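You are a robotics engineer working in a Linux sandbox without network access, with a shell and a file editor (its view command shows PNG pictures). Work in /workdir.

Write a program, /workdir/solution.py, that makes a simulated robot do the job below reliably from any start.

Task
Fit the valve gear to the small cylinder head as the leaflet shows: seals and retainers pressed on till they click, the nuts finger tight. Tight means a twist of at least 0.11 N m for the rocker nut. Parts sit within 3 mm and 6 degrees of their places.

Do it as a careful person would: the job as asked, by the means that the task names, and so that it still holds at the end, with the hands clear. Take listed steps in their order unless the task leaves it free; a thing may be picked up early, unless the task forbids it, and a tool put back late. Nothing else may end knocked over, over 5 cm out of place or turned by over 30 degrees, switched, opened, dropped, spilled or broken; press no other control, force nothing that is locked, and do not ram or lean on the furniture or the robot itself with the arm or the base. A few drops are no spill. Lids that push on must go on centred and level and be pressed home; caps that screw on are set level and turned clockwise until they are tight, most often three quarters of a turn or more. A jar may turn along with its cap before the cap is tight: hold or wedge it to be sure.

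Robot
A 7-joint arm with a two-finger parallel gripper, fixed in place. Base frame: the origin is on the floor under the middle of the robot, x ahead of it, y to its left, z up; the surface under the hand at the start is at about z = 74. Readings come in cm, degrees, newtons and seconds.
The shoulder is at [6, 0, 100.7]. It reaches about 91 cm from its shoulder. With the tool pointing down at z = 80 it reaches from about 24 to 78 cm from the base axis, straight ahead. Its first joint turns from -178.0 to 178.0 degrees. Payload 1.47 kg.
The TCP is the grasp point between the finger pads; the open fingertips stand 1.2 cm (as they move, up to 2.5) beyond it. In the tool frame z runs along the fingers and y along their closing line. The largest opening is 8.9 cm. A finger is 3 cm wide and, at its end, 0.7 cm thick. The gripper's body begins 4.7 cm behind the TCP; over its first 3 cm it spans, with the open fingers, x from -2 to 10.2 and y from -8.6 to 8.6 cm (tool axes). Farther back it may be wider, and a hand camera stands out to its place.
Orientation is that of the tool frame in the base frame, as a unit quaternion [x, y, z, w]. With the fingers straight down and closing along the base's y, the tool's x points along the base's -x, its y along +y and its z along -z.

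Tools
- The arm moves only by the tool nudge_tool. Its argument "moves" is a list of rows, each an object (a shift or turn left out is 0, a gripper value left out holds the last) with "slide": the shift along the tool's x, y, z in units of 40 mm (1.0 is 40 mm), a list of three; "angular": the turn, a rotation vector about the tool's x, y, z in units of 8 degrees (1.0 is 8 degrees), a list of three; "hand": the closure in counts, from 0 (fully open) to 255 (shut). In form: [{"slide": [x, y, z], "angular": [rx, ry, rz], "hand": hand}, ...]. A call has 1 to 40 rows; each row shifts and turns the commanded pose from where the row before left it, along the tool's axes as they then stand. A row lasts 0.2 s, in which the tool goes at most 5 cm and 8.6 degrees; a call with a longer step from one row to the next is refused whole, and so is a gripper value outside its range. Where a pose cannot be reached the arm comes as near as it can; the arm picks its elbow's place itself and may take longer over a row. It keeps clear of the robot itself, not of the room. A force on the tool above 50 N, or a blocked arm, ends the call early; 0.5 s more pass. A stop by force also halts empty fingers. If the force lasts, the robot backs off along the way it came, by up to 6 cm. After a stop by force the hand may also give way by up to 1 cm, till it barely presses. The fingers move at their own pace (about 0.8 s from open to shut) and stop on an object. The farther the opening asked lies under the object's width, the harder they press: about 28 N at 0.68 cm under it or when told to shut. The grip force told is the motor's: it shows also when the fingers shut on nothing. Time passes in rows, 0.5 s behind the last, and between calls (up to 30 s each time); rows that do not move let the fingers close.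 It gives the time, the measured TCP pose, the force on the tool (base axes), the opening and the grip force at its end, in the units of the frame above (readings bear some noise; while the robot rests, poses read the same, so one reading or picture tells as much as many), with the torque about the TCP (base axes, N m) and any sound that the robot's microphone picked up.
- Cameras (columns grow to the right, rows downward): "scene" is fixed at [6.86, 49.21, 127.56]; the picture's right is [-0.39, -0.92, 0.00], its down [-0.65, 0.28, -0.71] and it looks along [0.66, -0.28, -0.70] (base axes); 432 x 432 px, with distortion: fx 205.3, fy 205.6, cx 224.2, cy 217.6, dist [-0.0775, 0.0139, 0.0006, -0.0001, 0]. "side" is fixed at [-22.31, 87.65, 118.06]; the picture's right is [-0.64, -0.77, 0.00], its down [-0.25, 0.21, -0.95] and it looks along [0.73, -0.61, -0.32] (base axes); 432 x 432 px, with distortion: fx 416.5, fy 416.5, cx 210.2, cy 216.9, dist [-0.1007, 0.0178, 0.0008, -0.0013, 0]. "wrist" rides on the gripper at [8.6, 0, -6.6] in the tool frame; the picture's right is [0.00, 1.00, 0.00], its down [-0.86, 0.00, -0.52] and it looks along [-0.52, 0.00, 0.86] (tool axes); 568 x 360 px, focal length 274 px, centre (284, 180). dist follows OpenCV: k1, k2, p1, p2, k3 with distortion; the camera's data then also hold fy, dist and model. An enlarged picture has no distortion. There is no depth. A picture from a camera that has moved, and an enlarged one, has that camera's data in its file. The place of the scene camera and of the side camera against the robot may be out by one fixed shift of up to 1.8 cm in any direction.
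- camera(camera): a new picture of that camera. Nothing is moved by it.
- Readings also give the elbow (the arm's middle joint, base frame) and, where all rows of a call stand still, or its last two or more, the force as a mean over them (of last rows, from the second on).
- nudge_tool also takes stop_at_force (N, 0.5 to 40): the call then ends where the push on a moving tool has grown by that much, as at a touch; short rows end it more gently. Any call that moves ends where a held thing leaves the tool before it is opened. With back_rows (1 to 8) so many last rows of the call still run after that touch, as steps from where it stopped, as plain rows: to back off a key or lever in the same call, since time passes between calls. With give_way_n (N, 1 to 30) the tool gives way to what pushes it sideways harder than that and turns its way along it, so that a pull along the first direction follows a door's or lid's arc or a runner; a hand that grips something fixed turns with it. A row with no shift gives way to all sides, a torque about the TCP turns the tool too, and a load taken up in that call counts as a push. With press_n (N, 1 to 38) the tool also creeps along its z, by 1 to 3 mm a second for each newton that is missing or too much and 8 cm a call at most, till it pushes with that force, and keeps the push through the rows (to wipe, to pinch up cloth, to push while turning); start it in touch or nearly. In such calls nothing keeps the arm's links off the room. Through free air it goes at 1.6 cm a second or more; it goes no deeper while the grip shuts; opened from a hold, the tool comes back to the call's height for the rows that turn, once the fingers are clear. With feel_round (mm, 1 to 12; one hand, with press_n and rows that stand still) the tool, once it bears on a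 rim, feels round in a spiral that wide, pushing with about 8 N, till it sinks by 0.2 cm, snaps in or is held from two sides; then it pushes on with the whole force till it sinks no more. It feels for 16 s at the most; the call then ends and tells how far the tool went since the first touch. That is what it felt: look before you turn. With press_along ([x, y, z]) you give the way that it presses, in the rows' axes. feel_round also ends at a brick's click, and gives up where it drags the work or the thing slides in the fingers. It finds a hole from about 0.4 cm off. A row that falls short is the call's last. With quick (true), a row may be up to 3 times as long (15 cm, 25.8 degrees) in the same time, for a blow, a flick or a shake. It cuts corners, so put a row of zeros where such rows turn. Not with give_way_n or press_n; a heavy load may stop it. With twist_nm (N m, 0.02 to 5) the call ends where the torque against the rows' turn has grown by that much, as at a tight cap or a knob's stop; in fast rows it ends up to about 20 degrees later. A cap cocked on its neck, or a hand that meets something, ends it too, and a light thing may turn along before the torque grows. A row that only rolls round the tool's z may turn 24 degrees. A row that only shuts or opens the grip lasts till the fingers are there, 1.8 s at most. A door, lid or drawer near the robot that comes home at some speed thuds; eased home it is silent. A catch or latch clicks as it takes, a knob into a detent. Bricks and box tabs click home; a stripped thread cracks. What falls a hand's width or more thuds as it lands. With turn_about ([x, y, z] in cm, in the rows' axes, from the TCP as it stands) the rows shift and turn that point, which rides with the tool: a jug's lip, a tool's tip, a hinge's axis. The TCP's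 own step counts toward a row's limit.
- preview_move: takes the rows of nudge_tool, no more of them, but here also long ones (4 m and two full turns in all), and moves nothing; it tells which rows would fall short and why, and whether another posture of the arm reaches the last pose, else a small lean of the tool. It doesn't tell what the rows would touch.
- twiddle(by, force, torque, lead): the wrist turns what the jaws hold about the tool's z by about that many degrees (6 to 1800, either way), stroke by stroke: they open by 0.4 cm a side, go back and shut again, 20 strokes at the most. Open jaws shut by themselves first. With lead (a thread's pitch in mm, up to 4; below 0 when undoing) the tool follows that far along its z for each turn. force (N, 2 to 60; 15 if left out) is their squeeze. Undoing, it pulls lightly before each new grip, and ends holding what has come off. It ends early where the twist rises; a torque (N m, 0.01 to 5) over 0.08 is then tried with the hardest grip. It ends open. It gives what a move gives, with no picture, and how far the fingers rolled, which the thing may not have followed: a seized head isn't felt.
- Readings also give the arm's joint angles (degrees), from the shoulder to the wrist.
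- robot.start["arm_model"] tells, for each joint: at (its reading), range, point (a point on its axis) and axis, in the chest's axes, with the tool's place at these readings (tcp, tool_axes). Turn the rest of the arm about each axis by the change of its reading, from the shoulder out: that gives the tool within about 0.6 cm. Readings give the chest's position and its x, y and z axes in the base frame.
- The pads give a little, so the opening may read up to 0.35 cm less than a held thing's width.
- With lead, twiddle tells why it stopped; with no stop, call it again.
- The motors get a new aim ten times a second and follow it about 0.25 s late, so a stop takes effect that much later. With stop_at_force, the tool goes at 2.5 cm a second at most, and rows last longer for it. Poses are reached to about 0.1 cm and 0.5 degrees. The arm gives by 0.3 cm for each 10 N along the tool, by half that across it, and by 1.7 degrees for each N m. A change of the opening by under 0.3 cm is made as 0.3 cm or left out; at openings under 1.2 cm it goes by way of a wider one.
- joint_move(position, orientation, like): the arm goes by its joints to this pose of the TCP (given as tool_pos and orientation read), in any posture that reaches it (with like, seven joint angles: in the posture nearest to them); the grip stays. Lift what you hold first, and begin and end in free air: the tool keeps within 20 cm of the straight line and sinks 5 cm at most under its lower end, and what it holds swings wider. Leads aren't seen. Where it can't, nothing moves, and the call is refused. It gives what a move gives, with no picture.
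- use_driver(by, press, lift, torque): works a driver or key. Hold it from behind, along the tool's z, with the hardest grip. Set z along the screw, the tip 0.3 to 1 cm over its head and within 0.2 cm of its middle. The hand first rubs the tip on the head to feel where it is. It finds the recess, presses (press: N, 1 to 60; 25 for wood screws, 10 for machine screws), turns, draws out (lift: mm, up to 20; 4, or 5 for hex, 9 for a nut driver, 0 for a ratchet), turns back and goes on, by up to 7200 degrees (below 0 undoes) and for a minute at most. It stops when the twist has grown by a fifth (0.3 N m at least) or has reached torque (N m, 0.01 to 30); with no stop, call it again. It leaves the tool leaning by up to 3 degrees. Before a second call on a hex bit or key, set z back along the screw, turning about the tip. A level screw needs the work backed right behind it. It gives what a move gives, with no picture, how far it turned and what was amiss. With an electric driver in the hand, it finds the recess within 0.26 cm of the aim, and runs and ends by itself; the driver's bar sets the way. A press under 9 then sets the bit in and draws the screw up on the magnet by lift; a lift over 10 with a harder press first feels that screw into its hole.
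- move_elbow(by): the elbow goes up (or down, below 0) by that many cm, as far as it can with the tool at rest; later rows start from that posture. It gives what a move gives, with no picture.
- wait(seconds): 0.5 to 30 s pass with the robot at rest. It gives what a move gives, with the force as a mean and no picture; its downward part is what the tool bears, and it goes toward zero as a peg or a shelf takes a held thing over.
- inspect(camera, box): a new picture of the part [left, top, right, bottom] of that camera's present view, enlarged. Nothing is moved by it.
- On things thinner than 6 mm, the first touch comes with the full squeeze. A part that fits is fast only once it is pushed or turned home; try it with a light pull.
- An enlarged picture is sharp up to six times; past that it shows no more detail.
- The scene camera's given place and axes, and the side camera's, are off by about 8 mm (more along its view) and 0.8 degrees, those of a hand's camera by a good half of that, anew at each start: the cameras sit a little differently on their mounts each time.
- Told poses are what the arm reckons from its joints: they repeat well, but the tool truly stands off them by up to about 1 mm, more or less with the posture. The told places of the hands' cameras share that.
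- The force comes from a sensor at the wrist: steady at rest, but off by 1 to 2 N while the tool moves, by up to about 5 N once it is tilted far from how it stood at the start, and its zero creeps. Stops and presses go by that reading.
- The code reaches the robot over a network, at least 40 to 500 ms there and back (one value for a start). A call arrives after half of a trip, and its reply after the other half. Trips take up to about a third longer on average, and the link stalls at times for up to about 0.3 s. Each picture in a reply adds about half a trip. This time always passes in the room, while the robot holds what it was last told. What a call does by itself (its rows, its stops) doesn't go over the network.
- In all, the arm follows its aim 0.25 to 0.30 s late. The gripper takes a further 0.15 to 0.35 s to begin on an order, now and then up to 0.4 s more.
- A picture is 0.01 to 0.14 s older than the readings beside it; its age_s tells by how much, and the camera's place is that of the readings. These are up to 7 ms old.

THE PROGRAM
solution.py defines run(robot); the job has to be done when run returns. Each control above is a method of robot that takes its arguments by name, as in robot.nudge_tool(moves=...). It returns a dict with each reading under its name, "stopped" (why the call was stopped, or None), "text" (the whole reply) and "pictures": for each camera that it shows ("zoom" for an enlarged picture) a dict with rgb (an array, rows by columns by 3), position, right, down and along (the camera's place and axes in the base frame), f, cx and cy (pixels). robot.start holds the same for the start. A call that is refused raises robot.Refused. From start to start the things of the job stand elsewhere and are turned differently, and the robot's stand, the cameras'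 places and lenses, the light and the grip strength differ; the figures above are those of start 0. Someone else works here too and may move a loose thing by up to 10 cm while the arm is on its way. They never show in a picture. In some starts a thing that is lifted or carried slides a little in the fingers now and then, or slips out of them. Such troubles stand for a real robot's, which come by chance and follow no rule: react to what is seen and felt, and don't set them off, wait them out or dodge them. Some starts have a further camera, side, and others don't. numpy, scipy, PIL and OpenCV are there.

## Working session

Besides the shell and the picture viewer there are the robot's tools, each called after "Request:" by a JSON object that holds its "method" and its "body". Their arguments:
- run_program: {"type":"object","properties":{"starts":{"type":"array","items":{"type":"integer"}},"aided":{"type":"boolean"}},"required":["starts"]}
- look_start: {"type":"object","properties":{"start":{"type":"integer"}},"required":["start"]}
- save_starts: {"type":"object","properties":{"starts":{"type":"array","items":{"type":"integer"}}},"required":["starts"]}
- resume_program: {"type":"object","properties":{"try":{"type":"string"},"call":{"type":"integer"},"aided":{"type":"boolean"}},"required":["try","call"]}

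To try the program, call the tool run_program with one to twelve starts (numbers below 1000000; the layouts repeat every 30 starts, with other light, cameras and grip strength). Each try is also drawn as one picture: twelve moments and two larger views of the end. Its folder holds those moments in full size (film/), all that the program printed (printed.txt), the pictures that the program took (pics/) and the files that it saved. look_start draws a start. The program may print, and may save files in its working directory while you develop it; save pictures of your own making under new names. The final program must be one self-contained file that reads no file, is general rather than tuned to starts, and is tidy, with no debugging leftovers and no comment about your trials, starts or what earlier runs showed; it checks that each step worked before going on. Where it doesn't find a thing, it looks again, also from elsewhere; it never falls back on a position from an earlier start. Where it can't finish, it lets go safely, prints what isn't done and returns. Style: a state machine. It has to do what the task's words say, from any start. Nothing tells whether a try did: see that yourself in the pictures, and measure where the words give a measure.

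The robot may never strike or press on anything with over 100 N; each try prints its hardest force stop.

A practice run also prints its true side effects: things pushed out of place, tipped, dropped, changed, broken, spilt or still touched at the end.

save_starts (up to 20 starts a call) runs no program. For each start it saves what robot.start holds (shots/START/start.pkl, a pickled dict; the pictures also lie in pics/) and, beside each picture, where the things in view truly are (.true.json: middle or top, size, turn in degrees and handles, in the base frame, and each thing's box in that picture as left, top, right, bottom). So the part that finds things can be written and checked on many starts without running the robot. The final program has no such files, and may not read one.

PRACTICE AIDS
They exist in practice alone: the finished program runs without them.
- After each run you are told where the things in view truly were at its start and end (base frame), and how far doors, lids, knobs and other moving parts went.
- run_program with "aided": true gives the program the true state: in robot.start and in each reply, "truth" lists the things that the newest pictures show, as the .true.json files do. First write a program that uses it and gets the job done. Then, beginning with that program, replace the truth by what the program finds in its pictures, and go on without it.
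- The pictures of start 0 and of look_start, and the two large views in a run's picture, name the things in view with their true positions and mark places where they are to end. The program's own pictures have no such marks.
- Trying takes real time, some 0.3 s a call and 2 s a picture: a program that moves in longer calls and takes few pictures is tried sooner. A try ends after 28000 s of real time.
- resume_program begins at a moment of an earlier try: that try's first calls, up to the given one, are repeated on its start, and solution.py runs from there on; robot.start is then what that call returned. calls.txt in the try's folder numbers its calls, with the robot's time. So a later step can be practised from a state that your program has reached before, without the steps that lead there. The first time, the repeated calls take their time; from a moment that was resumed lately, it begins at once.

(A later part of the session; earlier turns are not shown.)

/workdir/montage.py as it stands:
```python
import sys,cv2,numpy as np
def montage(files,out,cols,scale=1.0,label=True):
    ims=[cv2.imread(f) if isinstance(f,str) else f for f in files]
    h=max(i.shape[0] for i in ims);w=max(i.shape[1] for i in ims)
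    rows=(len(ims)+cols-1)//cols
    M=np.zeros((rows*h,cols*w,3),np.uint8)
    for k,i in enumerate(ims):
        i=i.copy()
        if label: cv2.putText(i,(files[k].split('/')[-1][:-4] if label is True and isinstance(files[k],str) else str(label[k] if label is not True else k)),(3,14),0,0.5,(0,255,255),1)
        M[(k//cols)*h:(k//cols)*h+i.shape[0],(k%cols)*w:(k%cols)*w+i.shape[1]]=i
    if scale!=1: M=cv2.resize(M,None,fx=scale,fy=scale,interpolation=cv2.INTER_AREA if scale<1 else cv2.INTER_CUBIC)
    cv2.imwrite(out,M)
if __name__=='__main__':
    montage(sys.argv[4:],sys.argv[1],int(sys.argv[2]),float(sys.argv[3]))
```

Request:
{"method": "run_program", "body": {"starts": [0,2,8,9,10,13], "aided": true}}

```text
start 0: the program ran to its end; ended at 73 s after 50 calls; force stops 0; side effects: none; picture: runs/018_start0/film.png
truly, at the start (base frame, cm): checking spring middle [45.9, 65.3, 76.2], turned 179.0 degrees; rocker arm middle [40.7, -17.3, 75.6], turned -63.0 degrees; checking spring middle [59.3, 45.5, 76.2], turned 45.0 degrees; rocker arm middle [59.6, -6.0, 74.8], turned 48.0 degrees; checking spring middle [34.4, 30.5, 76.2], turned 127.0 degrees; rocker arm middle [37.5, 11.8, 74.8], turned -8.0 degrees; checking spring middle [40.4, 31.5, 76.2], turned 177.0 degrees; rocker arm middle [37.9, -8.7, 75.6], turned 17.0 degrees; stem seal middle [31.7, 51.6, 74.7], turned -170.0 degrees; spring retainer middle [45.0, 56.1, 75.8], turned -90.0 degrees; rocker nut middle [47.1, -24.1, 74.8], turned -164.0 degrees; stem seal middle [60.6, 60.9, 74.7], turned -39.0 degrees; spring retainer middle [45.0, 50.7, 75.8], turned -90.0 degrees; rocker nut middle [67.9, -19.4, 74.8], turned 107.0 degrees; stem seal middle [62.4, 35.9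, 74.7], turned 154.0 degrees; spring retainer middle [45.0, 45.3, 75.8], turned -90.0 degrees
truly, at the end (base frame, cm): checking spring middle [45.9, 65.3, 76.2], turned 179.0 degrees; rocker arm middle [40.7, -17.3, 75.6], turned -63.0 degrees; checking spring middle [59.3, 45.5, 76.2], turned 45.0 degrees; rocker arm middle [59.6, -6.0, 74.8], turned 48.0 degrees; checking spring middle [34.4, 30.5, 76.2], turned 127.0 degrees; rocker arm middle [37.5, 11.8, 74.8], turned -8.0 degrees; checking spring middle [40.4, 31.5, 76.2], turned 177.0 degrees; rocker arm middle [37.9, -8.7, 75.6], turned 17.0 degrees; stem seal middle [31.7, 51.6, 74.7], turned -170.0 degrees; spring retainer middle [45.0, 56.1, 75.8], turned -90.0 degrees; rocker nut middle [47.1, -24.1, 74.8], turned -164.0 degrees; stem seal middle [60.6, 60.9, 74.7], turned -39.0 degrees; spring retainer middle [45.0, 50.7, 75.8], turned -90.0 degrees; rocker nut middle [67.9, -19.4, 74.8], turned 107.0 degrees; stem seal middle [62.4, 35.9, 74.7], turned 154.0 degrees; spring retainer middle [45.0, 45.3, 75.8], turned -90.0 degrees
True [ 28. -23.  -0. 105.   0.  70.   0.] [ 0.5 -0.  -0.2 -0.  -0.5 -0.1  0.3] [0.03 0.02 0.01] 3.6 
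True [-21. -41.  -1. 123.  10.  73. -23.] [ 1.2 -0.  -0.9 -0.  -0.6 -0.   0.4] [-0.06 -0.08  0.03] 6.4 
True [ 38. -31.   1. 116. -17.  74.  41.] [-2.2  0.1  1.5 -0.1  1.  -0.1 -0.9] [0.03 0.04 0.  ] 10.5 
True [ 68.  20.  -3.  60. -23.  88.  63.] [-2.3  0.4  3.4 -0.8 -1.2  0.9  0.5] [-0.03  0.    0.04] 14.1 
True [ 28.  11.  -0.  93.  -0.  76. 148.] [ 2.1 -0.1 -2.3  0.   0.4  0.1 -0.2] [-0.04 -0.03  0.01] 18.4 
True [ 28. -10.   0. 117.   0.  73.  28.] [ 0.8 -0.2 -0.7  0.2 -0.2 -0.2  0.3] [-0.01 -0.04  0.01] 22.3 
True [  17.    3.   -0.  103.   -0.   74. -103.] [ 7.8  0.1 -8.  -0.   0.2  0.1 -0.3] [-0.01 -0.04 -0.02] 26.4 
True [ 66. -33.  13. 176. -82.  59. 140.] [-2.9 -0.4  2.7  0.1  0.7 -1.5 -0.4] [ 0.01 -0.02 -0.04] 32.8 
True [-30.   2.   0. 116.   0.  62.  40.] [ 8.5  0.  -8.5 -0.   0.3  0.1 -0.2] [ 0.04  0.1  -0.05] 37.3 
True [-17.  38.   0.  65.   0.  77.   0.] [-0.7 -0.1  1.4  0.2 -0.9 -0.1  0.5] [0.04 0.11 0.01] 39.9 
True [-27. -15.   0. 133.   0.  62. -40.] [ 0.7  0.  -0.7 -0.1 -0.2  0.2  0.3] [-0.02 -0.01  0.02] 43.6 
True [-15. -27.   0. 143.   0.  64.  40.] [-0.3 -0.2  0.2  0.2  0.2 -0.2 -0. ] [-0.02 -0.02 -0.06] 46.7 
True [ -6.  14.   0. 101.   0.  65.   0.] [-1.5  0.2  1.7 -0.3 -0.6  0.4  0.5] [ 0.05 -0.01  0.01] 49.2 
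True [ 21. -26.   0. 143.   0.  63. -40.] [ 0.1 -0.1  0.1  0.1 -0.1 -0.1 -0. ] [-0.04  0.04  0.  ] 51.8 
True [ 47. -10.   0. 127.   0.  63.  40.] [-2.7  0.   2.6  0.1  0.7 -0.1 -0.5] [ 0.    0.02 -0.06] 55.1 
True [ 42.  -1.   0. 117.   0.  64.   0.] [ 0.7 -0.  -0.8 -0.  -0.  -0.1  0.1] [ 0.05 -0.02 -0.01] 57.4 
True [ 32.  44.  -0.  55.   0.  81. -40.] [-0.3 -0.5  0.5  0.9 -0.4 -0.7  0.1] [ 0.   -0.06  0.01] 60.4 
True [40. 23.  0. 91.  0. 51.  0.] [ 2.4  0.  -3.   0.   1.4  0.  -1. ] [ 0.03 -0.07  0.05] 62.8 
True [64. 21.  0. 91.  0. 68.  0.] [-1.3 -0.3  1.8  0.5 -1.  -0.5  0.5] [-0.01 -0.01  0.01] 65.0 
True [ 55.  52.  -0.  40.   0.  88. -40.] [-0.8  0.4  2.  -0.8 -1.6  0.5  0.5] [ 0.   -0.04 -0.03] 67.5 
True [48. 59. -0. 33.  0. 73.  0.] [ 1.   0.8 -3.8 -1.4  3.7  0.7 -0.9] [ 0.1  -0.06 -0.04] 69.9 
True [59. 38.  0. 68.  0. 60.  0.] [-1.3 -0.1  2.   0.3 -1.5 -0.4  0.7] [-0.05  0.03  0.03] 72.2

start 2: the program ran to its end; ended at 73 s after 48 calls; force stops 0; side effects: none; picture: runs/018_start2/film.png
truly, at the start (base frame, cm): checking spring middle [39.3, 51.2, 76.2], turned -142.0 degrees; rocker arm middle [74.4, 12.1, 74.8], turned -68.0 degrees; checking spring middle [50.0, 37.7, 76.2], turned 53.0 degrees; rocker arm middle [72.1, -13.1, 75.6], turned 131.0 degrees; checking spring middle [23.6, 22.2, 76.2], turned 24.0 degrees; rocker arm middle [52.6, 0.9, 74.8], turned 138.0 degrees; checking spring middle [16.2, 36.8, 77.0], turned -9.0 degrees; rocker arm middle [62.2, -14.0, 75.1], turned -155.0 degrees; stem seal middle [29.4, 51.1, 74.7], turned 142.0 degrees; spring retainer middle [20.4, 43.2, 75.8], turned -45.0 degrees; rocker nut middle [64.3, -3.6, 75.6], turned -180.0 degrees; stem seal middle [37.8, 11.8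, 74.7], turned -29.0 degrees; spring retainer middle [24.3, 39.4, 75.8], turned -45.0 degrees; rocker nut middle [75.6, -3.3, 75.6], turned -38.0 degrees; stem seal middle [32.6, 23.6, 74.7], turned -178.0 degrees; spring retainer middle [28.1, 35.6, 75.8], turned -45.0 degrees
truly, at the end (base frame, cm): checking spring middle [39.3, 51.2, 76.2], turned -142.0 degrees; rocker arm middle [74.4, 12.1, 74.8], turned -68.0 degrees; checking spring middle [50.0, 37.7, 76.2], turned 53.0 degrees; rocker arm middle [72.1, -13.1, 75.6], turned 131.0 degrees; checking spring middle [23.6, 22.2, 76.2], turned 24.0 degrees; rocker arm middle [52.6, 0.9, 74.8], turned 138.0 degrees; checking spring middle [16.2, 36.8, 77.0], turned -9.0 degrees; rocker arm middle [62.2, -14.0, 75.1], turned -155.0 degrees; stem seal middle [29.4, 51.1, 74.7], turned 142.0 degrees; spring retainer middle [20.4, 43.2, 75.8], turned -45.0 degrees; rocker nut middle [64.3, -3.6, 75.6], turned -180.0 degrees; stem seal middle [37.8, 11.8, 74.7], turned -29.0 degrees; spring retainer middle [24.3, 39.4, 75.8], turned -45.0 degrees; rocker nut middle [75.6, -3.3, 75.6], turned -38.0 degrees; stem seal middle [32.6, 23.6, 74.7], turned -178.0 degrees; spring retainer middle [28.1, 35.6, 75.8], turned -45.0 degrees
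True [ 61. -23.  -0. 105.   0.  70.  -0.] [-4.   0.1  3.  -0.1  1.5  0.1 -1.1] [-0.05 -0.04 -0.  ] 3.2 
True [-19.  12.   2.  71.  23.  84. -62.] [ 0.8 -0.2 -0.7  0.3  0.2 -0.3 -0.1] [-0.01  0.13 -0.04] 7.0 
True [ 14. -33.  -1. 118.  14.  72. -33.] [ 0.4  0.2  0.1 -0.1 -0.5 -0.   0.7] [0.02 0.12 0.01] 10.6 
True [ 73. -35.   1. 119. -13.  72.  30.] [-2.9  0.   1.7 -0.1  1.6 -0.2 -1.5] [-0.01 -0.02 -0.01] 15.1 
True [ 33.   4.   0. 102.  -0.  74. 108.] [ 6.1  0.1 -6.4 -0.1  0.5 -0.1 -0.1] [ 0.09 -0.02 -0.05] 19.1 
True [ 23. -10.  -0. 117.   0.  73. -22.] [ 2.6  0.2 -2.3 -0.2 -0.4  0.1  0.2] [-0.    0.01 -0.03] 23.1 
True [  22.   10.   -0.   94.   -0.   76. -143.] [ 1.9  0.1 -2.1 -0.1  0.4  0.1 -0.4] [ 0.02 -0.03  0.  ] 27.2 
none reachable
True [-11.  47.  -0.  49.   0.  84.  40.] [ 0.3  0.8 -0.6 -1.4  0.5  0.8 -0.1] [ 0.07  0.   -0.04] 32.3 
True [-3. 22. -0. 93.  0. 50. -0.] [-0.3  0.2  0.5 -0.2 -0.4  0.1  0.2] [ 0.02  0.05 -0.04] 34.7 
True [-14.  21.  -0.  90.   0.  69. -40.] [-1.3 -0.1  1.5  0.1 -0.4 -0.2  0.4] [ 0.02 -0.06  0.01] 37.2 
True [-4. 22. -0. 88.  0. 70. 40.] [ 1.2  0.4 -1.4 -0.6  0.6  0.4 -0.5] [0.02 0.02 0.  ] 40.2 
True [10. 60. -0. 26.  0. 93.  0.] [-0.6  0.6  2.9 -1.  -2.5  0.5  0.6] [-0.06  0.   -0.07] 42.9 
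True [  1.  -0.  -0. 119.   0.  62. -40.] [-2.5  0.   2.6 -0.  -0.  -0.1  0.3] [ 0.01 -0.01  0.01] 46.2 
True [ 20. -25.  -0. 143.   0.  62.  40.] [-0.   0.1  0.   0.  -0.  -0.2 -0.2] [0.03 0.   0.  ] 49.4 
True [41. 21. -0. 89.  0. 70.  0.] [-1.9 -0.1  2.2  0.3 -0.7 -0.3  0.3] [ 0.02 -0.11 -0.03] 52.7 
True [ 42. -22.  -0. 140.   0.  62. -40.] [-0.5  0.1  0.6 -0.1 -0.  -0.1  0.1] [ 0.03  0.02 -0.03] 56.0 
True [ 52. -38.  -0. 149.   0.  69.  40.] [-1.9 -0.   1.5  0.   1.1 -0.2 -1.1] [-0.01  0.01  0.  ] 59.1 
True [57. 28. -0. 78.  0. 74.  0.] [ 0.3  0.  -0.4 -0.   0.2 -0.  -0. ] [-0.01 -0.03 -0.03] 62.8 
True [ 74. -17.  -0. 133.   0.  65. -40.] [-2.4  0.3  2.1 -0.2  0.5  0.  -0.4] [0.09 0.04 0.03] 66.1 
True [65. 18. -0. 96.  0. 66. 40.] [-0.6  0.3  0.6 -0.5 -0.1  0.3 -0. ] [0.02 0.03 0.01] 70.0 
True [ 72.  -3.  -0. 120.   0.  63.  -0.] [-7.1  0.2  7.1 -0.2  0.2  0.1 -0.2] [-0.04 -0.01 -0.06] 72.4

start 8: the program ran to its end; ended at 72 s after 48 calls; force stops 0; side effects: none; picture: runs/018_start8/film.png
truly, at the start (base frame, cm): checking spring middle [-0.4, 54.5, 76.2], turned 1.0 degrees; rocker arm middle [63.7, 28.3, 74.8], turned 91.0 degrees; checking spring middle [27.8, 71.1, 76.2], turned 88.0 degrees; rocker arm middle [80.1, 13.5, 74.8], turned -141.0 degrees; checking spring middle [2.4, 58.7, 76.2], turned -42.0 degrees; rocker arm middle [73.7, 5.8, 74.8], turned -174.0 degrees; checking spring middle [33.7, 25.6, 76.2], turned 19.0 degrees; rocker arm middle [64.5, -7.1, 74.8], turned 105.0 degrees; stem seal middle [16.7, 73.0, 74.7], turned -115.0 degrees; spring retainer middle [13.4, 57.3, 75.8], turned -45.0 degrees; rocker nut middle [45.5, 9.8, 74.8], turned 29.0 degrees; stem seal middle [22.5, 32.7, 74.7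], turned -145.0 degrees; spring retainer middle [17.2, 53.5, 75.8], turned -45.0 degrees; rocker nut middle [36.7, 19.8, 74.8], turned -27.0 degrees; stem seal middle [29.7, 70.2, 74.8], turned 133.0 degrees; spring retainer middle [21.0, 49.7, 75.8], turned -45.0 degrees
truly, at the end (base frame, cm): checking spring middle [-0.4, 54.5, 76.2], turned 1.0 degrees; rocker arm middle [63.7, 28.3, 74.8], turned 91.0 degrees; checking spring middle [27.8, 71.1, 76.2], turned 88.0 degrees; rocker arm middle [80.1, 13.5, 74.8], turned -141.0 degrees; checking spring middle [2.4, 58.7, 76.2], turned -42.0 degrees; rocker arm middle [73.7, 5.8, 74.8], turned -174.0 degrees; checking spring middle [33.7, 25.6, 76.2], turned 19.0 degrees; rocker arm middle [64.5, -7.1, 74.8], turned 105.0 degrees; stem seal middle [16.7, 73.0, 74.7], turned -115.0 degrees; spring retainer middle [13.4, 57.3, 75.8], turned -45.0 degrees; rocker nut middle [45.5, 9.8, 74.8], turned 29.0 degrees; stem seal middle [22.5, 32.7, 74.7], turned -145.0 degrees; spring retainer middle [17.2, 53.5, 75.8], turned -45.0 degrees; rocker nut middle [36.7, 19.8, 74.8], turned -27.0 degrees; stem seal middle [29.7, 70.2, 74.8], turned 133.0 degrees; spring retainer middle [21.0, 49.7, 75.8], turned -45.0 degrees
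True [ 85. -23.   0. 105.  -0.  70.   0.] [-2.8  0.1  2.  -0.1  1.3  0.1 -0.7] [-0.04  0.03  0.04] 2.8 
True [ -1.  -8.   0.  96.  20.  74. -48.] [ 1.3 -0.2 -1.   0.2 -0.2 -0.4  0.3] [-0.01  0.1  -0.01] 6.8 
True [ 43. -33.  -0. 119.   1.  67.  -2.] [-1.3  0.1  0.7 -0.2  0.6  0.2 -0.8] [ 0.09 -0.05  0.  ] 11.1 
True [ 89. -10.  -0.  98. -19.  73.  47.] [-4.2  0.   3.8 -0.1  0.4  0.  -0.1] [-0.05 -0.    0.03] 14.8 
True [ 50.  12.   0.  92.   0.  76. 125.] [ 0.  -0.3 -0.   0.5 -0.  -0.3 -0. ] [-0.05 -0.01  0.04] 19.8 
True [ 44.  -6.   0. 113.   0.  73.  -1.] [-1.7 -0.1  1.6 -0.   0.2 -0.1  0.1] [-0.03  0.04  0.04] 23.9 
True [  39.   12.   -0.   91.   -0.   76. -126.] [-2.9 -0.   3.4  0.  -0.7  0.1  0.6] [-0.03 -0.01  0.02] 27.9 
none reachable
True [-7. 24.  0. 87.  0. 69. 40.] [ 0.9 -0.1 -1.2  0.1  0.6  0.1 -0.1] [-0.03  0.01  0.04] 32.8 
True [ 5. 49.  0. 47. -0. 85.  0.] [-0.5 -0.5  0.8  0.8 -0.6 -0.5  0.1] [ 0.   -0.1   0.03] 36.0 
True [10. 35.  0. 74. -0. 56.  0.] [-2.  -0.   2.6  0.  -1.6 -0.   0.6] [ 0.01 -0.01  0.09] 38.4 
True [ 14. -11.   0. 130.   0.  61.  40.] [-1.4  0.   1.3  0.1  0.3 -0.1 -0.2] [ 0.01  0.02 -0.04] 41.9 
True [26. 36.  0. 68. -0. 76.  0.] [-0.3  0.1  0.6 -0.2 -0.6  0.1  0.2] [ 0.02  0.04 -0.02] 44.7 
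True [ 33. -20.   0. 138.  -0.  61. -40.] [-0.2 -0.1  0.1  0.1  0.1 -0.2 -0.2] [ 0.01 -0.01 -0.01] 47.7 
True [ 43. -18.   0. 134.   0.  64.  40.] [-2.  -0.1  1.9  0.2  0.3 -0.1 -0.4] [ 0.02 -0.03  0.  ] 51.0 
True [ 63. -19.   0. 138.   0.  61.   0.] [-0.7  0.   0.8 -0.  -0.1  0.   0.2] [-0.03  0.04 -0.01] 53.4 
True [71. 32.  0. 79. -0. 54.  0.] [-1.1  0.1  1.3 -0.4 -0.8  0.4  0.5] [ 0.01 -0.02  0.01] 57.0 
True [73. 32.  0. 76. -0. 56.  0.] [-1.7 -0.1  2.   0.3 -1.1 -0.3  0.6] [ 0.11 -0.09 -0.07] 58.7 
True [83. 21.  0. 89. -0. 70.  0.] [-2.  -0.1  2.3  0.1 -1.  -0.1  0.4] [0.12 0.01 0.01] 61.3 
True [ 97.  15.   0.  97.  -0.  68. -40.] [-2.7  0.   3.   0.2 -0.8 -0.3  0.6] [ 0.06  0.03 -0.02] 64.5 
True [94. 23.  0. 86.  0. 71. 40.] [-1.9 -0.   2.3 -0.1 -1.   0.2  0.4] [0.09 0.   0.01] 67.7 
True [82. 31.  0. 80. -0. 53.  0.] [-1.6  0.1  2.  -0.2 -1.   0.1  0.5] [0.05 0.02 0.  ] 70.9

start 9: the program ran to its end; ended at 55 s after 50 calls; force stops 0; side effects: none; picture: runs/018_start9/film.png
truly, at the start (base frame, cm): checking spring middle [42.9, -34.1, 77.0], turned -48.0 degrees; rocker arm middle [8.0, -48.1, 74.8], turned 122.0 degrees; checking spring middle [47.2, -11.4, 76.2], turned -76.0 degrees; rocker arm middle [-5.5, -74.4, 75.6], turned 16.0 degrees; checking spring middle [55.5, -43.7, 76.2], turned 38.0 degrees; rocker arm middle [8.3, -62.7, 75.6], turned 20.0 degrees; checking spring middle [32.5, -30.5, 77.0], turned -40.0 degrees; rocker arm middle [-14.4, -67.0, 74.8], turned 114.0 degrees; stem seal middle [13.1, -40.4, 74.7], turned 125.0 degrees; spring retainer middle [46.7, -24.0, 75.8], turned -135.0 degrees; rocker nut middle [9.9, -54.9, 74.8], turned 156.0 degrees; stem seal middle [30.2, -22.0, 74.7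], turned -9.0 degrees; spring retainer middle [42.9, -27.8, 75.8], turned -135.0 degrees; rocker nut middle [17.4, -70.3, 74.8], turned -47.0 degrees; stem seal middle [46.4, -46.4, 74.7], turned 2.0 degrees; spring retainer middle [39.1, -31.6, 75.8], turned -135.0 degrees
truly, at the end (base frame, cm): checking spring middle [42.9, -34.1, 77.0], turned -48.0 degrees; rocker arm middle [8.0, -48.1, 74.8], turned 122.0 degrees; checking spring middle [47.2, -11.4, 76.2], turned -76.0 degrees; rocker arm middle [-5.5, -74.4, 75.6], turned 16.0 degrees; checking spring middle [55.5, -43.7, 76.2], turned 38.0 degrees; rocker arm middle [8.3, -62.7, 75.6], turned 20.0 degrees; checking spring middle [32.5, -30.5, 77.0], turned -40.0 degrees; rocker arm middle [-14.4, -67.0, 74.8], turned 114.0 degrees; stem seal middle [13.1, -40.4, 74.7], turned 125.0 degrees; spring retainer middle [46.7, -24.0, 75.8], turned -135.0 degrees; rocker nut middle [9.9, -54.9, 74.8], turned 156.0 degrees; stem seal middle [30.2, -22.0, 74.7], turned -9.0 degrees; spring retainer middle [42.9, -27.8, 75.8], turned -135.0 degrees; rocker nut middle [17.4, -70.3, 74.8], turned -47.0 degrees; stem seal middle [46.4, -46.4, 74.7], turned 2.0 degrees; spring retainer middle [39.1, -31.6, 75.8], turned -135.0 degrees
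True [-98. -23.  -0. 105.   0.  70.   0.] [ 3.4 -0.  -2.4 -0.2 -1.4  0.2  1. ] [0.02 0.05 0.01] 2.6 
True [-116.   30.    6.   50.   27.   86.  -65.] [ 0.   0.  -0.2  0.   0.2 -0.1 -0.5] [-0.02 -0.06 -0.04] 4.8 
True [-84. -16.  -0. 104.  18.  71. -42.] [ 3.2 -0.3 -2.4  0.4 -1.1 -0.6  0.8] [ 0.02  0.04 -0.04] 7.1 
True [-35. -32.   0. 118.  -5.  67.  11.] [ 0.1 -0.1  0.1 -0.  -0.2  0.   0.1] [-0.02  0.04 -0.04] 9.3 
True [-65.  19.  -0.  83.  -0.  79. 100.] [ 2.6  0.  -3.1  0.1  0.9 -0.1 -0.4] [ 0.01 -0.05 -0.03] 12.3 
True [-74.   6.  -0.  99.   0.  75. -29.] [ 0.1 -0.1 -0.1  0.   0.1 -0.  -0.1] [-0.03  0.02  0.04] 15.8 
True [ -74.   29.   -0.   67.   -0.   84. -149.] [-1.8  0.4  2.7 -0.6 -1.3  0.5  0.7] [-0.03 -0.05  0.  ] 19.1 
True [-103.  -15.   -6.  163.   99.   56. -146.] [ 3.5 -0.1 -3.5  0.1 -0.2 -0.9 -0.2] [-0.05  0.04 -0.03] 21.9 
True [-107.   23.    0.   92.    0.   49.    0.] [-0.5  0.2  0.7 -0.4 -0.4  0.5  0.3] [-0.03 -0.03  0.01] 25.9 
True [-99.  35.   0.  74.   0.  57.   0.] [-1.8  0.1  2.6  0.1 -1.9 -0.2  1. ] [-0.   -0.   -0.08] 27.3 
True [-88.  32.   0.  73.   0.  75. -40.] [ 1.1  0.3 -1.6 -0.4  0.9  0.4 -0.4] [ 0.04 -0.03  0.01] 29.1 
True [-81.  26.   0.  89.   0.  51.   0.] [ 1.8  0.  -2.2  0.   1.3 -0.1 -0.7] [0.02 0.01 0.01] 30.8 
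True [-86.  16.  -0.  98.   0.  66.   0.] [ 4.9  0.1 -5.5  0.1  1.7 -0.1 -1.4] [-0.03 -0.03 -0.03] 32.2 
True [-88.   3.  -0. 115.   0.  62. -40.] [ 4.5 -0.2 -4.7  0.3  0.3 -0.4 -0.3] [-0.04 -0.01 -0.01] 33.9 
True [-80. -11.  -0. 130.   0.  61.  40.] [ 0.7 -0.  -0.7  0.1 -0.1 -0.  -0.1] [-0.02  0.01  0.  ] 36.5 
True [-49.  29.   0.  79.   0.  72.   0.] [ 0.7  0.  -1.1  0.1  0.5  0.  -0.4] [-0.16 -0.07  0.  ] 39.4 
True [-49. -13.  -0. 128.   0.  64. -40.] [-0.4 -0.1  0.4  0.1 -0.1 -0.1  0.2] [ 0.01 -0.05  0.  ] 42.2 
True [-42. -28.  -0. 145.   0.  63.  40.] [ 0.7  0.1 -0.5 -0.  -0.4 -0.   0.4] [ 0.03 -0.02  0.01] 44.8 
True [-43.   6.  -0. 108.   0.  66.   0.] [ 1.2 -0.  -1.2  0.1  0.1 -0.   0.1] [-0.04  0.03 -0.03] 47.4 
True [-41.  42.   0.  56.   0.  82. -40.] [ 0.1 -0.3 -0.1  0.4  0.3 -0.1  0. ] [-0.04  0.1   0.01] 49.3 
True [-31.   1.  -0. 116.   0.  63.  40.] [ 0.7  0.  -0.7  0.1 -0.1 -0.1 -0.1] [-0.04 -0.04  0.  ] 52.6 
True [-15.  -8.  -0. 125.   0.  63.   0.] [-5.3 -0.1  5.1  0.1  0.6 -0.3 -0.6] [ 0.01 -0.05 -0.02] 54.4

start 10: the program ran to its end; ended at 46 s after 46 calls; force stops 0; side effects: none; picture: runs/018_start10/film.png
truly, at the start (base frame, cm): checking spring middle [47.6, 48.3, 75.3], turned 144.0 degrees; rocker arm middle [88.2, -5.1, 74.8], turned -167.0 degrees; checking spring middle [35.9, 20.7, 76.2], turned 167.0 degrees; rocker arm middle [64.6, -19.3, 74.8], turned 40.0 degrees; checking spring middle [36.2, 11.9, 76.2], turned -112.0 degrees; rocker arm middle [80.8, -0.4, 75.2], turned -61.0 degrees; checking spring middle [53.1, -1.9, 76.2], turned 167.0 degrees; rocker arm middle [75.2, -8.1, 75.6], turned -10.0 degrees; stem seal middle [46.2, 5.7, 74.7], turned 105.0 degrees; spring retainer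 middle [40.1, 36.6, 75.8], turned -39.0 degrees; rocker nut middle [61.3, -6.9, 74.8], turned 38.0 degrees; stem seal middle [49.0, 22.4, 75.5], turned -92.0 degrees; spring retainer middle [44.3, 33.2, 75.8], turned -39.0 degrees; rocker nut middle [71.3, -25.0, 74.8], turned 98.0 degrees; stem seal middle [43.7, 15.3, 74.7], turned -113.0 degrees; spring retainer middle [48.5, 29.7, 75.8], turned -39.0 degrees
truly, at the end (base frame, cm): checking spring middle [47.6, 48.3, 75.3], turned 144.0 degrees; rocker arm middle [88.2, -5.1, 74.8], turned -167.0 degrees; checking spring middle [35.9, 20.7, 76.2], turned 167.0 degrees; rocker arm middle [64.6, -19.3, 74.8], turned 40.0 degrees; checking spring middle [36.2, 11.9, 76.2], turned -112.0 degrees; rocker arm middle [80.8, -0.4, 75.2], turned -61.0 degrees; checking spring middle [53.1, -1.9, 76.2], turned 167.0 degrees; rocker arm middle [75.2, -8.1, 75.6], turned -10.0 degrees; stem seal middle [46.2, 5.7, 74.7], turned 105.0 degrees; spring retainer middle [40.1, 36.6, 75.8], turned -39.0 degrees; rocker nut middle [61.3, -6.9, 74.8], turned 38.0 degrees; stem seal middle [49.0, 22.4, 75.5], turned -92.0 degrees; spring retainer middle [44.3, 33.2, 75.8], turned -39.0 degrees; rocker nut middle [71.3, -25.0, 74.8], turned 98.0 degrees; stem seal middle [43.7, 15.3, 74.7], turned -113.0 degrees; spring retainer middle [48.5, 29.7, 75.8], turned -39.0 degrees
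True [ 65. -23.   0. 105.  -0.  70.   0.] [-2.6 -0.   1.8  0.   0.9  0.1 -0.7] [ 0.   -0.04 -0.04] 3.0 
True [-1. 17. -0. 78. -0. 47.  0.] [ 1.   0.  -1.4  0.1  0.9 -0.  -0.7] [ 0.01 -0.1  -0.08] 5.2 
True [ -0.  12.   2.  72.  20.  78. -50.] [-1.1 -0.2  1.3  0.3 -0.2 -0.3  0.2] [-0.01  0.07  0.05] 7.5 
True [ 36. -22.  -0. 111.   8.  66. -17.] [-0.9 -0.1  0.8  0.1  0.4 -0.1 -0.2] [0.01 0.01 0.01] 10.3 
none reachable
True [ 12.  34.   0.  60.  -0.  86. -39.] [ 0.4 -0.4 -0.8  0.7  0.5 -0.6 -0.2] [-0.02  0.06  0.07] 13.4 
none reachable
True [ -25.   12.    8.  132.   93.   58. -141.] [ 3.8  0.  -3.9 -0.1  0.1  0.6  0.1] [-0.02  0.07 -0.  ] 17.1 
True [-4. 27.  0. 94. -0. 29.  0.] [ 0.1  0.1 -0.2 -0.2  0.5  0.  -0.4] [0.05 0.   0.02] 21.0 
True [-21.  23.   0.  93.  -0.  49.   0.] [ 0.7 -0.2 -0.9  0.3  0.5 -0.4 -0.3] [ 0.02 -0.01  0.06] 22.4 
True [-7. 22.  0. 92. -0. 50.  0.] [-0.5  0.1  0.3  0.  -0.1 -0.1 -0.1] [ 0.02 -0.23 -0.02] 24.4 
True [-0. 34.  0. 76. -0. 56.  0.] [-0.2  0.  -0.  -0.   0.2  0.2 -0.3] [-0.04 -0.2   0.03] 25.7 
True [-18.  30.   0.  78.  -0.  72.   0.] [ 0.2 -0.2 -0.8  0.5  0.9 -0.7 -0.7] [ 0.03 -0.23 -0.02] 27.0 
True [ -7.  17.   0.  97.  -0.  66. -40.] [-0.6 -0.1  0.7  0.2 -0.2 -0.2  0.2] [ 0.    0.03 -0.01] 29.5 
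True [ -2.   0.   0. 116.   0.  64.  40.] [ 2.2  0.  -2.1 -0.1 -0.1  0.2  0.1] [-0.03 -0.02 -0.02] 32.1 
True [  8. -11.   0. 131.  -0.  61.   0.] [-1.7 -0.   1.6  0.   0.2  0.1 -0.1] [-0.06 -0.02  0.03] 33.8 
True [ 22. -11.   0. 131.  -0.  61. -40.] [-1.2 -0.1  1.1  0.2  0.1 -0.2 -0.2] [ 0.   -0.01 -0.04] 35.6 
True [ 28.   3.   0. 114.   0.  63.  40.] [-7.  -0.   7.3  0.1 -0.8 -0.   0.7] [0.   0.03 0.05] 38.1 
True [ 22. -29.   0. 143.  -0.  66.   0.] [ 0.1 -0.1 -0.2  0.1  0.1 -0.1 -0.2] [-0.02 -0.04 -0.03] 40.0 
True [ 35. -21.   0. 137.  -0.  64. -40.] [ 0.4 -0.1 -0.5  0.   0.   0.  -0.2] [ 0.01 -0.03  0.03] 41.7 
True [ 47.   6.   0. 110.   0.  64.  40.] [-6.1 -0.1  6.5  0.2 -0.9 -0.2  0.9] [-0.01  0.02 -0.05] 44.3 
True [49. 35.  0. 69. -0. 76.  0.] [-0.9 -0.1  1.3  0.1 -0.8 -0.1  0.4] [0.01 0.02 0.01] 46.0

start 13: the program ran to its end; ended at 71 s after 50 calls; force stops 0; side effects: none; picture: runs/018_start13/film.png
truly, at the start (base frame, cm): checking spring middle [34.4, 36.3, 77.0], turned 36.0 degrees; rocker arm middle [75.6, -2.8, 75.0], turned -75.0 degrees; checking spring middle [29.1, 63.9, 76.2], turned -45.0 degrees; rocker arm middle [91.8, -8.4, 74.8], turned 109.0 degrees; checking spring middle [25.0, 45.5, 77.0], turned 75.0 degrees; rocker arm middle [76.4, 19.7, 75.6], turned 157.0 degrees; checking spring middle [49.6, 57.9, 76.2], turned 56.0 degrees; rocker arm middle [83.9, 13.8, 75.6], turned 8.0 degrees; stem seal middle [15.7, 50.2, 74.7], turned 9.0 degrees; spring retainer middle [27.5, 50.3, 75.8], turned -45.0 degrees; rocker nut middle [67.5, 4.3, 74.8], turned -48.0 degrees; stem seal middle [41.6, 26.5, 74.7], turned 123.0 degrees; spring retainer middle [31.3, 46.5, 75.8], turned -45.0 degrees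; rocker nut middle [77.3, 12.2, 75.6], turned -145.0 degrees; stem seal middle [36.6, 22.5, 74.7], turned -111.0 degrees; spring retainer middle [35.2, 42.6, 75.8], turned -45.0 degrees
truly, at the end (base frame, cm): checking spring middle [34.4, 36.3, 77.0], turned 36.0 degrees; rocker arm middle [75.6, -2.8, 75.0], turned -75.0 degrees; checking spring middle [29.1, 63.9, 76.2], turned -45.0 degrees; rocker arm middle [91.8, -8.4, 74.8], turned 109.0 degrees; checking spring middle [25.0, 45.5, 77.0], turned 75.0 degrees; rocker arm middle [76.4, 19.7, 75.6], turned 157.0 degrees; checking spring middle [49.6, 57.9, 76.2], turned 56.0 degrees; rocker arm middle [83.9, 13.8, 75.6], turned 8.0 degrees; stem seal middle [15.7, 50.2, 74.7], turned 9.0 degrees; spring retainer middle [27.5, 50.3, 75.8], turned -45.0 degrees; rocker nut middle [67.5, 4.3, 74.8], turned -48.0 degrees; stem seal middle [41.6, 26.5, 74.7], turned 123.0 degrees; spring retainer middle [31.3, 46.5, 75.8], turned -45.0 degrees; rocker nut middle [77.3, 12.2, 75.6], turned -145.0 degrees; stem seal middle [36.6, 22.5, 74.7], turned -111.0 degrees; spring retainer middle [35.2, 42.6, 75.8], turned -45.0 degrees
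True [ 88. -23.  -0. 105.   0.  70.  -0.] [-3.4 -0.1  2.5  0.2  1.2 -0.  -0.7] [-0.02 -0.   -0.05] 2.7 
True [-10.  28.   4.  49.  19.  86. -51.] [ 0.4 -0.2 -0.5  0.3  0.2 -0.2  0.1] [ 0.03  0.16 -0.03] 6.9 
True [ 21. -17.  -0. 106.  12.  67. -26.] [-0.4 -0.   0.3 -0.   0.1  0.1  0. ] [-0.06  0.07  0.03] 10.4 
True [ 67. -18.   0. 107. -11.  66.  24.] [ 1.8  0.1 -1.5 -0.2 -0.5  0.3  0.6] [ 0.07 -0.02 -0.02] 14.6 
True [ 35.  25.  -0.  74.  -0.  81. 110.] [ 1.1 -0.1 -1.4  0.3  0.6 -0.2 -0.4] [-0.04  0.06 -0.03] 19.5 
True [ 27.   9.  -0.  96.   0.  75. -18.] [-4.3 -0.1  4.7  0.  -0.6 -0.   0.4] [-0.03  0.09  0.02] 23.4 
True [  25.   32.    0.   62.   -0.   85. -140.] [-1.2  0.4  2.1 -0.7 -1.2  0.6  0.8] [-0.02  0.03  0.04] 27.3 
True [  11.  -23.   -5.  168.  123.   43. -151.] [ 0.7  0.1 -0.4 -0.1  0.9 -0.2 -0.7] [ 0.06  0.04 -0.01] 32.0 
True [-6. 35.  0. 82.  0. 33. -0.] [ 0.7 -0.  -1.  -0.   0.7  0.1 -0.3] [-0.   -0.02  0.05] 36.5 
True [-2. 23.  0. 93.  0. 49. -0.] [ 0.1 -0.1 -0.   0.1 -0.3  0.   0.3] [-0.02  0.02  0.01] 38.4 
True [10. 46.  0. 55.  0. 64. -0.] [ 0.1 -0.1  0.1  0.3 -0.3 -0.1  0.6] [ 0.01  0.   -0.02] 40.6 
True [10. 28.  0. 84.  0. 53. -0.] [ 0.  -0.1  0.1  0.1 -0.3 -0.1  0.4] [ 0.03 -0.    0.04] 42.7 
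True [ 4. 30. -0. 78.  0. 72. -0.] [ 1.4 -0.1 -1.9  0.2  1.  -0.3 -0.6] [ 0.06 -0.01  0.03] 44.6 
True [16. 30.  0. 82.  0. 54. -0.] [-1.9  0.2  2.6 -0.5 -1.6  0.5  1. ] [0.07 0.05 0.  ] 46.6 
True [ 37.  -4.  -0. 123.   0.  61.  40.] [-9.1 -0.2  8.8  0.2  0.9 -0.3 -0.6] [ 0.1  -0.08  0.02] 49.8 
True [ 36. -17.  -0. 136.   0.  61.  -0.] [-0.9 -0.1  1.   0.   0.2 -0.1 -0.1] [-0.02  0.07 -0.01] 52.9 
True [ 52.  -2.   0. 117.   0.  65. -40.] [-6.5 -0.1  6.5 -0.   0.2  0.1 -0.1] [-0.02  0.02  0.03] 55.4 
True [53. 28.  0. 83.  0. 54. -0.] [ 0.3  0.  -0.4 -0.1  0.4  0.3 -0.4] [ 0.02 -0.02  0.01] 58.5 
True [ 67.   4.  -0. 110.   0.  66.  -0.] [-7.4 -0.   7.5  0.  -0.4 -0.   0.4] [ 0.07 -0.01 -0.04] 61.4 
True [ 67.  15.   0.  98.   0.  67. -40.] [-1.9 -0.1  2.1  0.2 -0.7 -0.4  0.5] [ 0.07  0.02 -0.01] 63.7 
True [ 79.   8.  -0. 108.   0.  63.  40.] [-2.9  0.   3.1 -0.1 -0.7  0.1  0.4] [ 0.07 -0.03 -0.02] 66.7 
True [70. 50.  0. 42.  0. 88. -0.] [-1.   0.6  2.8 -1.1 -2.3  0.7  0.9] [-0.01  0.07 -0.02] 70.4
```

```bash
cd /workdir; ls runs | tail -6; cat runs/*_start13/printed.txt
```

```text
018_start0
018_start10
018_start13
018_start2
018_start8
018_start9
True [ 88. -23.  -0. 105.   0.  70.  -0.] [-3.4 -0.1  2.5  0.2  1.2 -0.  -0.7] [-0.02 -0.   -0.05] 2.7 
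True [-10.  28.   4.  49.  19.  86. -51.] [ 0.4 -0.2 -0.5  0.3  0.2 -0.2  0.1] [ 0.03  0.16 -0.03] 6.9 
True [ 21. -17.  -0. 106.  12.  67. -26.] [-0.4 -0.   0.3 -0.   0.1  0.1  0. ] [-0.06  0.07  0.03] 10.4 
True [ 67. -18.   0. 107. -11.  66.  24.] [ 1.8  0.1 -1.5 -0.2 -0.5  0.3  0.6] [ 0.07 -0.02 -0.02] 14.6 
True [ 35.  25.  -0.  74.  -0.  81. 110.] [ 1.1 -0.1 -1.4  0.3  0.6 -0.2 -0.4] [-0.04  0.06 -0.03] 19.5 
True [ 27.   9.  -0.  96.   0.  75. -18.] [-4.3 -0.1  4.7  0.  -0.6 -0.   0.4] [-0.03  0.09  0.02] 23.4 
True [  25.   32.    0.   62.   -0.   85. -140.] [-1.2  0.4  2.1 -0.7 -1.2  0.6  0.8] [-0.02  0.03  0.04] 27.3 
True [  11.  -23.   -5.  168.  123.   43. -151.] [ 0.7  0.1 -0.4 -0.1  0.9 -0.2 -0.7] [ 0.06  0.04 -0.01] 32.0 
True [-6. 35.  0. 82.  0. 33. -0.] [ 0.7 -0.  -1.  -0.   0.7  0.1 -0.3] [-0.   -0.02  0.05] 36.5 
True [-2. 23.  0. 93.  0. 49. -0.] [ 0.1 -0.1 -0.   0.1 -0.3  0.   0.3] [-0.02  0.02  0.01] 38.4 
True [10. 46.  0. 55.  0. 64. -0.] [ 0.1 -0.1  0.1  0.3 -0.3 -0.1  0.6] [ 0.01  0.   -0.02] 40.6 
True [10. 28.  0. 84.  0. 53. -0.] [ 0.  -0.1  0.1  0.1 -0.3 -0.1  0.4] [ 0.03 -0.    0.04] 42.7 
True [ 4. 30. -0. 78.  0. 72. -0.] [ 1.4 -0.1 -1.9  0.2  1.  -0.3 -0.6] [ 0.06 -0.01  0.03] 44.6 
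True [16. 30.  0. 82.  0. 54. -0.] [-1.9  0.2  2.6 -0.5 -1.6  0.5  1. ] [0.07 0.05 0.  ] 46.6 
True [ 37.  -4.  -0. 123.   0.  61.  40.] [-9.1 -0.2  8.8  0.2  0.9 -0.3 -0.6] [ 0.1  -0.08  0.02] 49.8 
True [ 36. -17.  -0. 136.   0.  61.  -0.] [-0.9 -0.1  1.   0.   0.2 -0.1 -0.1] [-0.02  0.07 -0.01] 52.9 
True [ 52.  -2.   0. 117.   0.  65. -40.] [-6.5 -0.1  6.5 -0.   0.2  0.1 -0.1] [-0.02  0.02  0.03] 55.4 
True [53. 28.  0. 83.  0. 54. -0.] [ 0.3  0.  -0.4 -0.1  0.4  0.3 -0.4] [ 0.02 -0.02  0.01] 58.5 
True [ 67.   4.  -0. 110.   0.  66.  -0.] [-7.4 -0.   7.5  0.  -0.4 -0.   0.4] [ 0.07 -0.01 -0.04] 61.4 
True [ 67.  15.   0.  98.   0.  67. -40.] [-1.9 -0.1  2.1  0.2 -0.7 -0.4  0.5] [ 0.07  0.02 -0.01] 63.7 
True [ 79.   8.  -0. 108.   0.  63.  40.] [-2.9  0.   3.1 -0.1 -0.7  0.1  0.4] [ 0.07 -0.03 -0.02] 66.7 
True [70. 50.  0. 42.  0. 88. -0.] [-1.   0.6  2.8 -1.1 -2.3  0.7  0.9] [-0.01  0.07 -0.02] 70.4 
```

```bash
cd /workdir && cat > dv.py <<'EOF'
import pickle,glob,sys,numpy as np,cv2
from montage import montage
def load(s):
    f=sorted(glob.glob(f'/workdir/runs/*_start{s}/data.pkl'))[-1]; return pickle.load(open(f,'rb'))
def bgr(d): return np.ascontiguousarray(d['rgb'][...,::-1])
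EOF
python3 -c "
from dv import *
D=load(13); names=[k for k in D if k not in('truth','guess') and not k.startswith('p')]
montage([bgr(D[k]) for k in names],'v/a.png',4,0.85,names)
names=[k for k in D if k.startswith('p')]
montage([bgr(D[k]) for k in names],'v/b.png',4,0.7,names)
"
```

```text
(no output)
```

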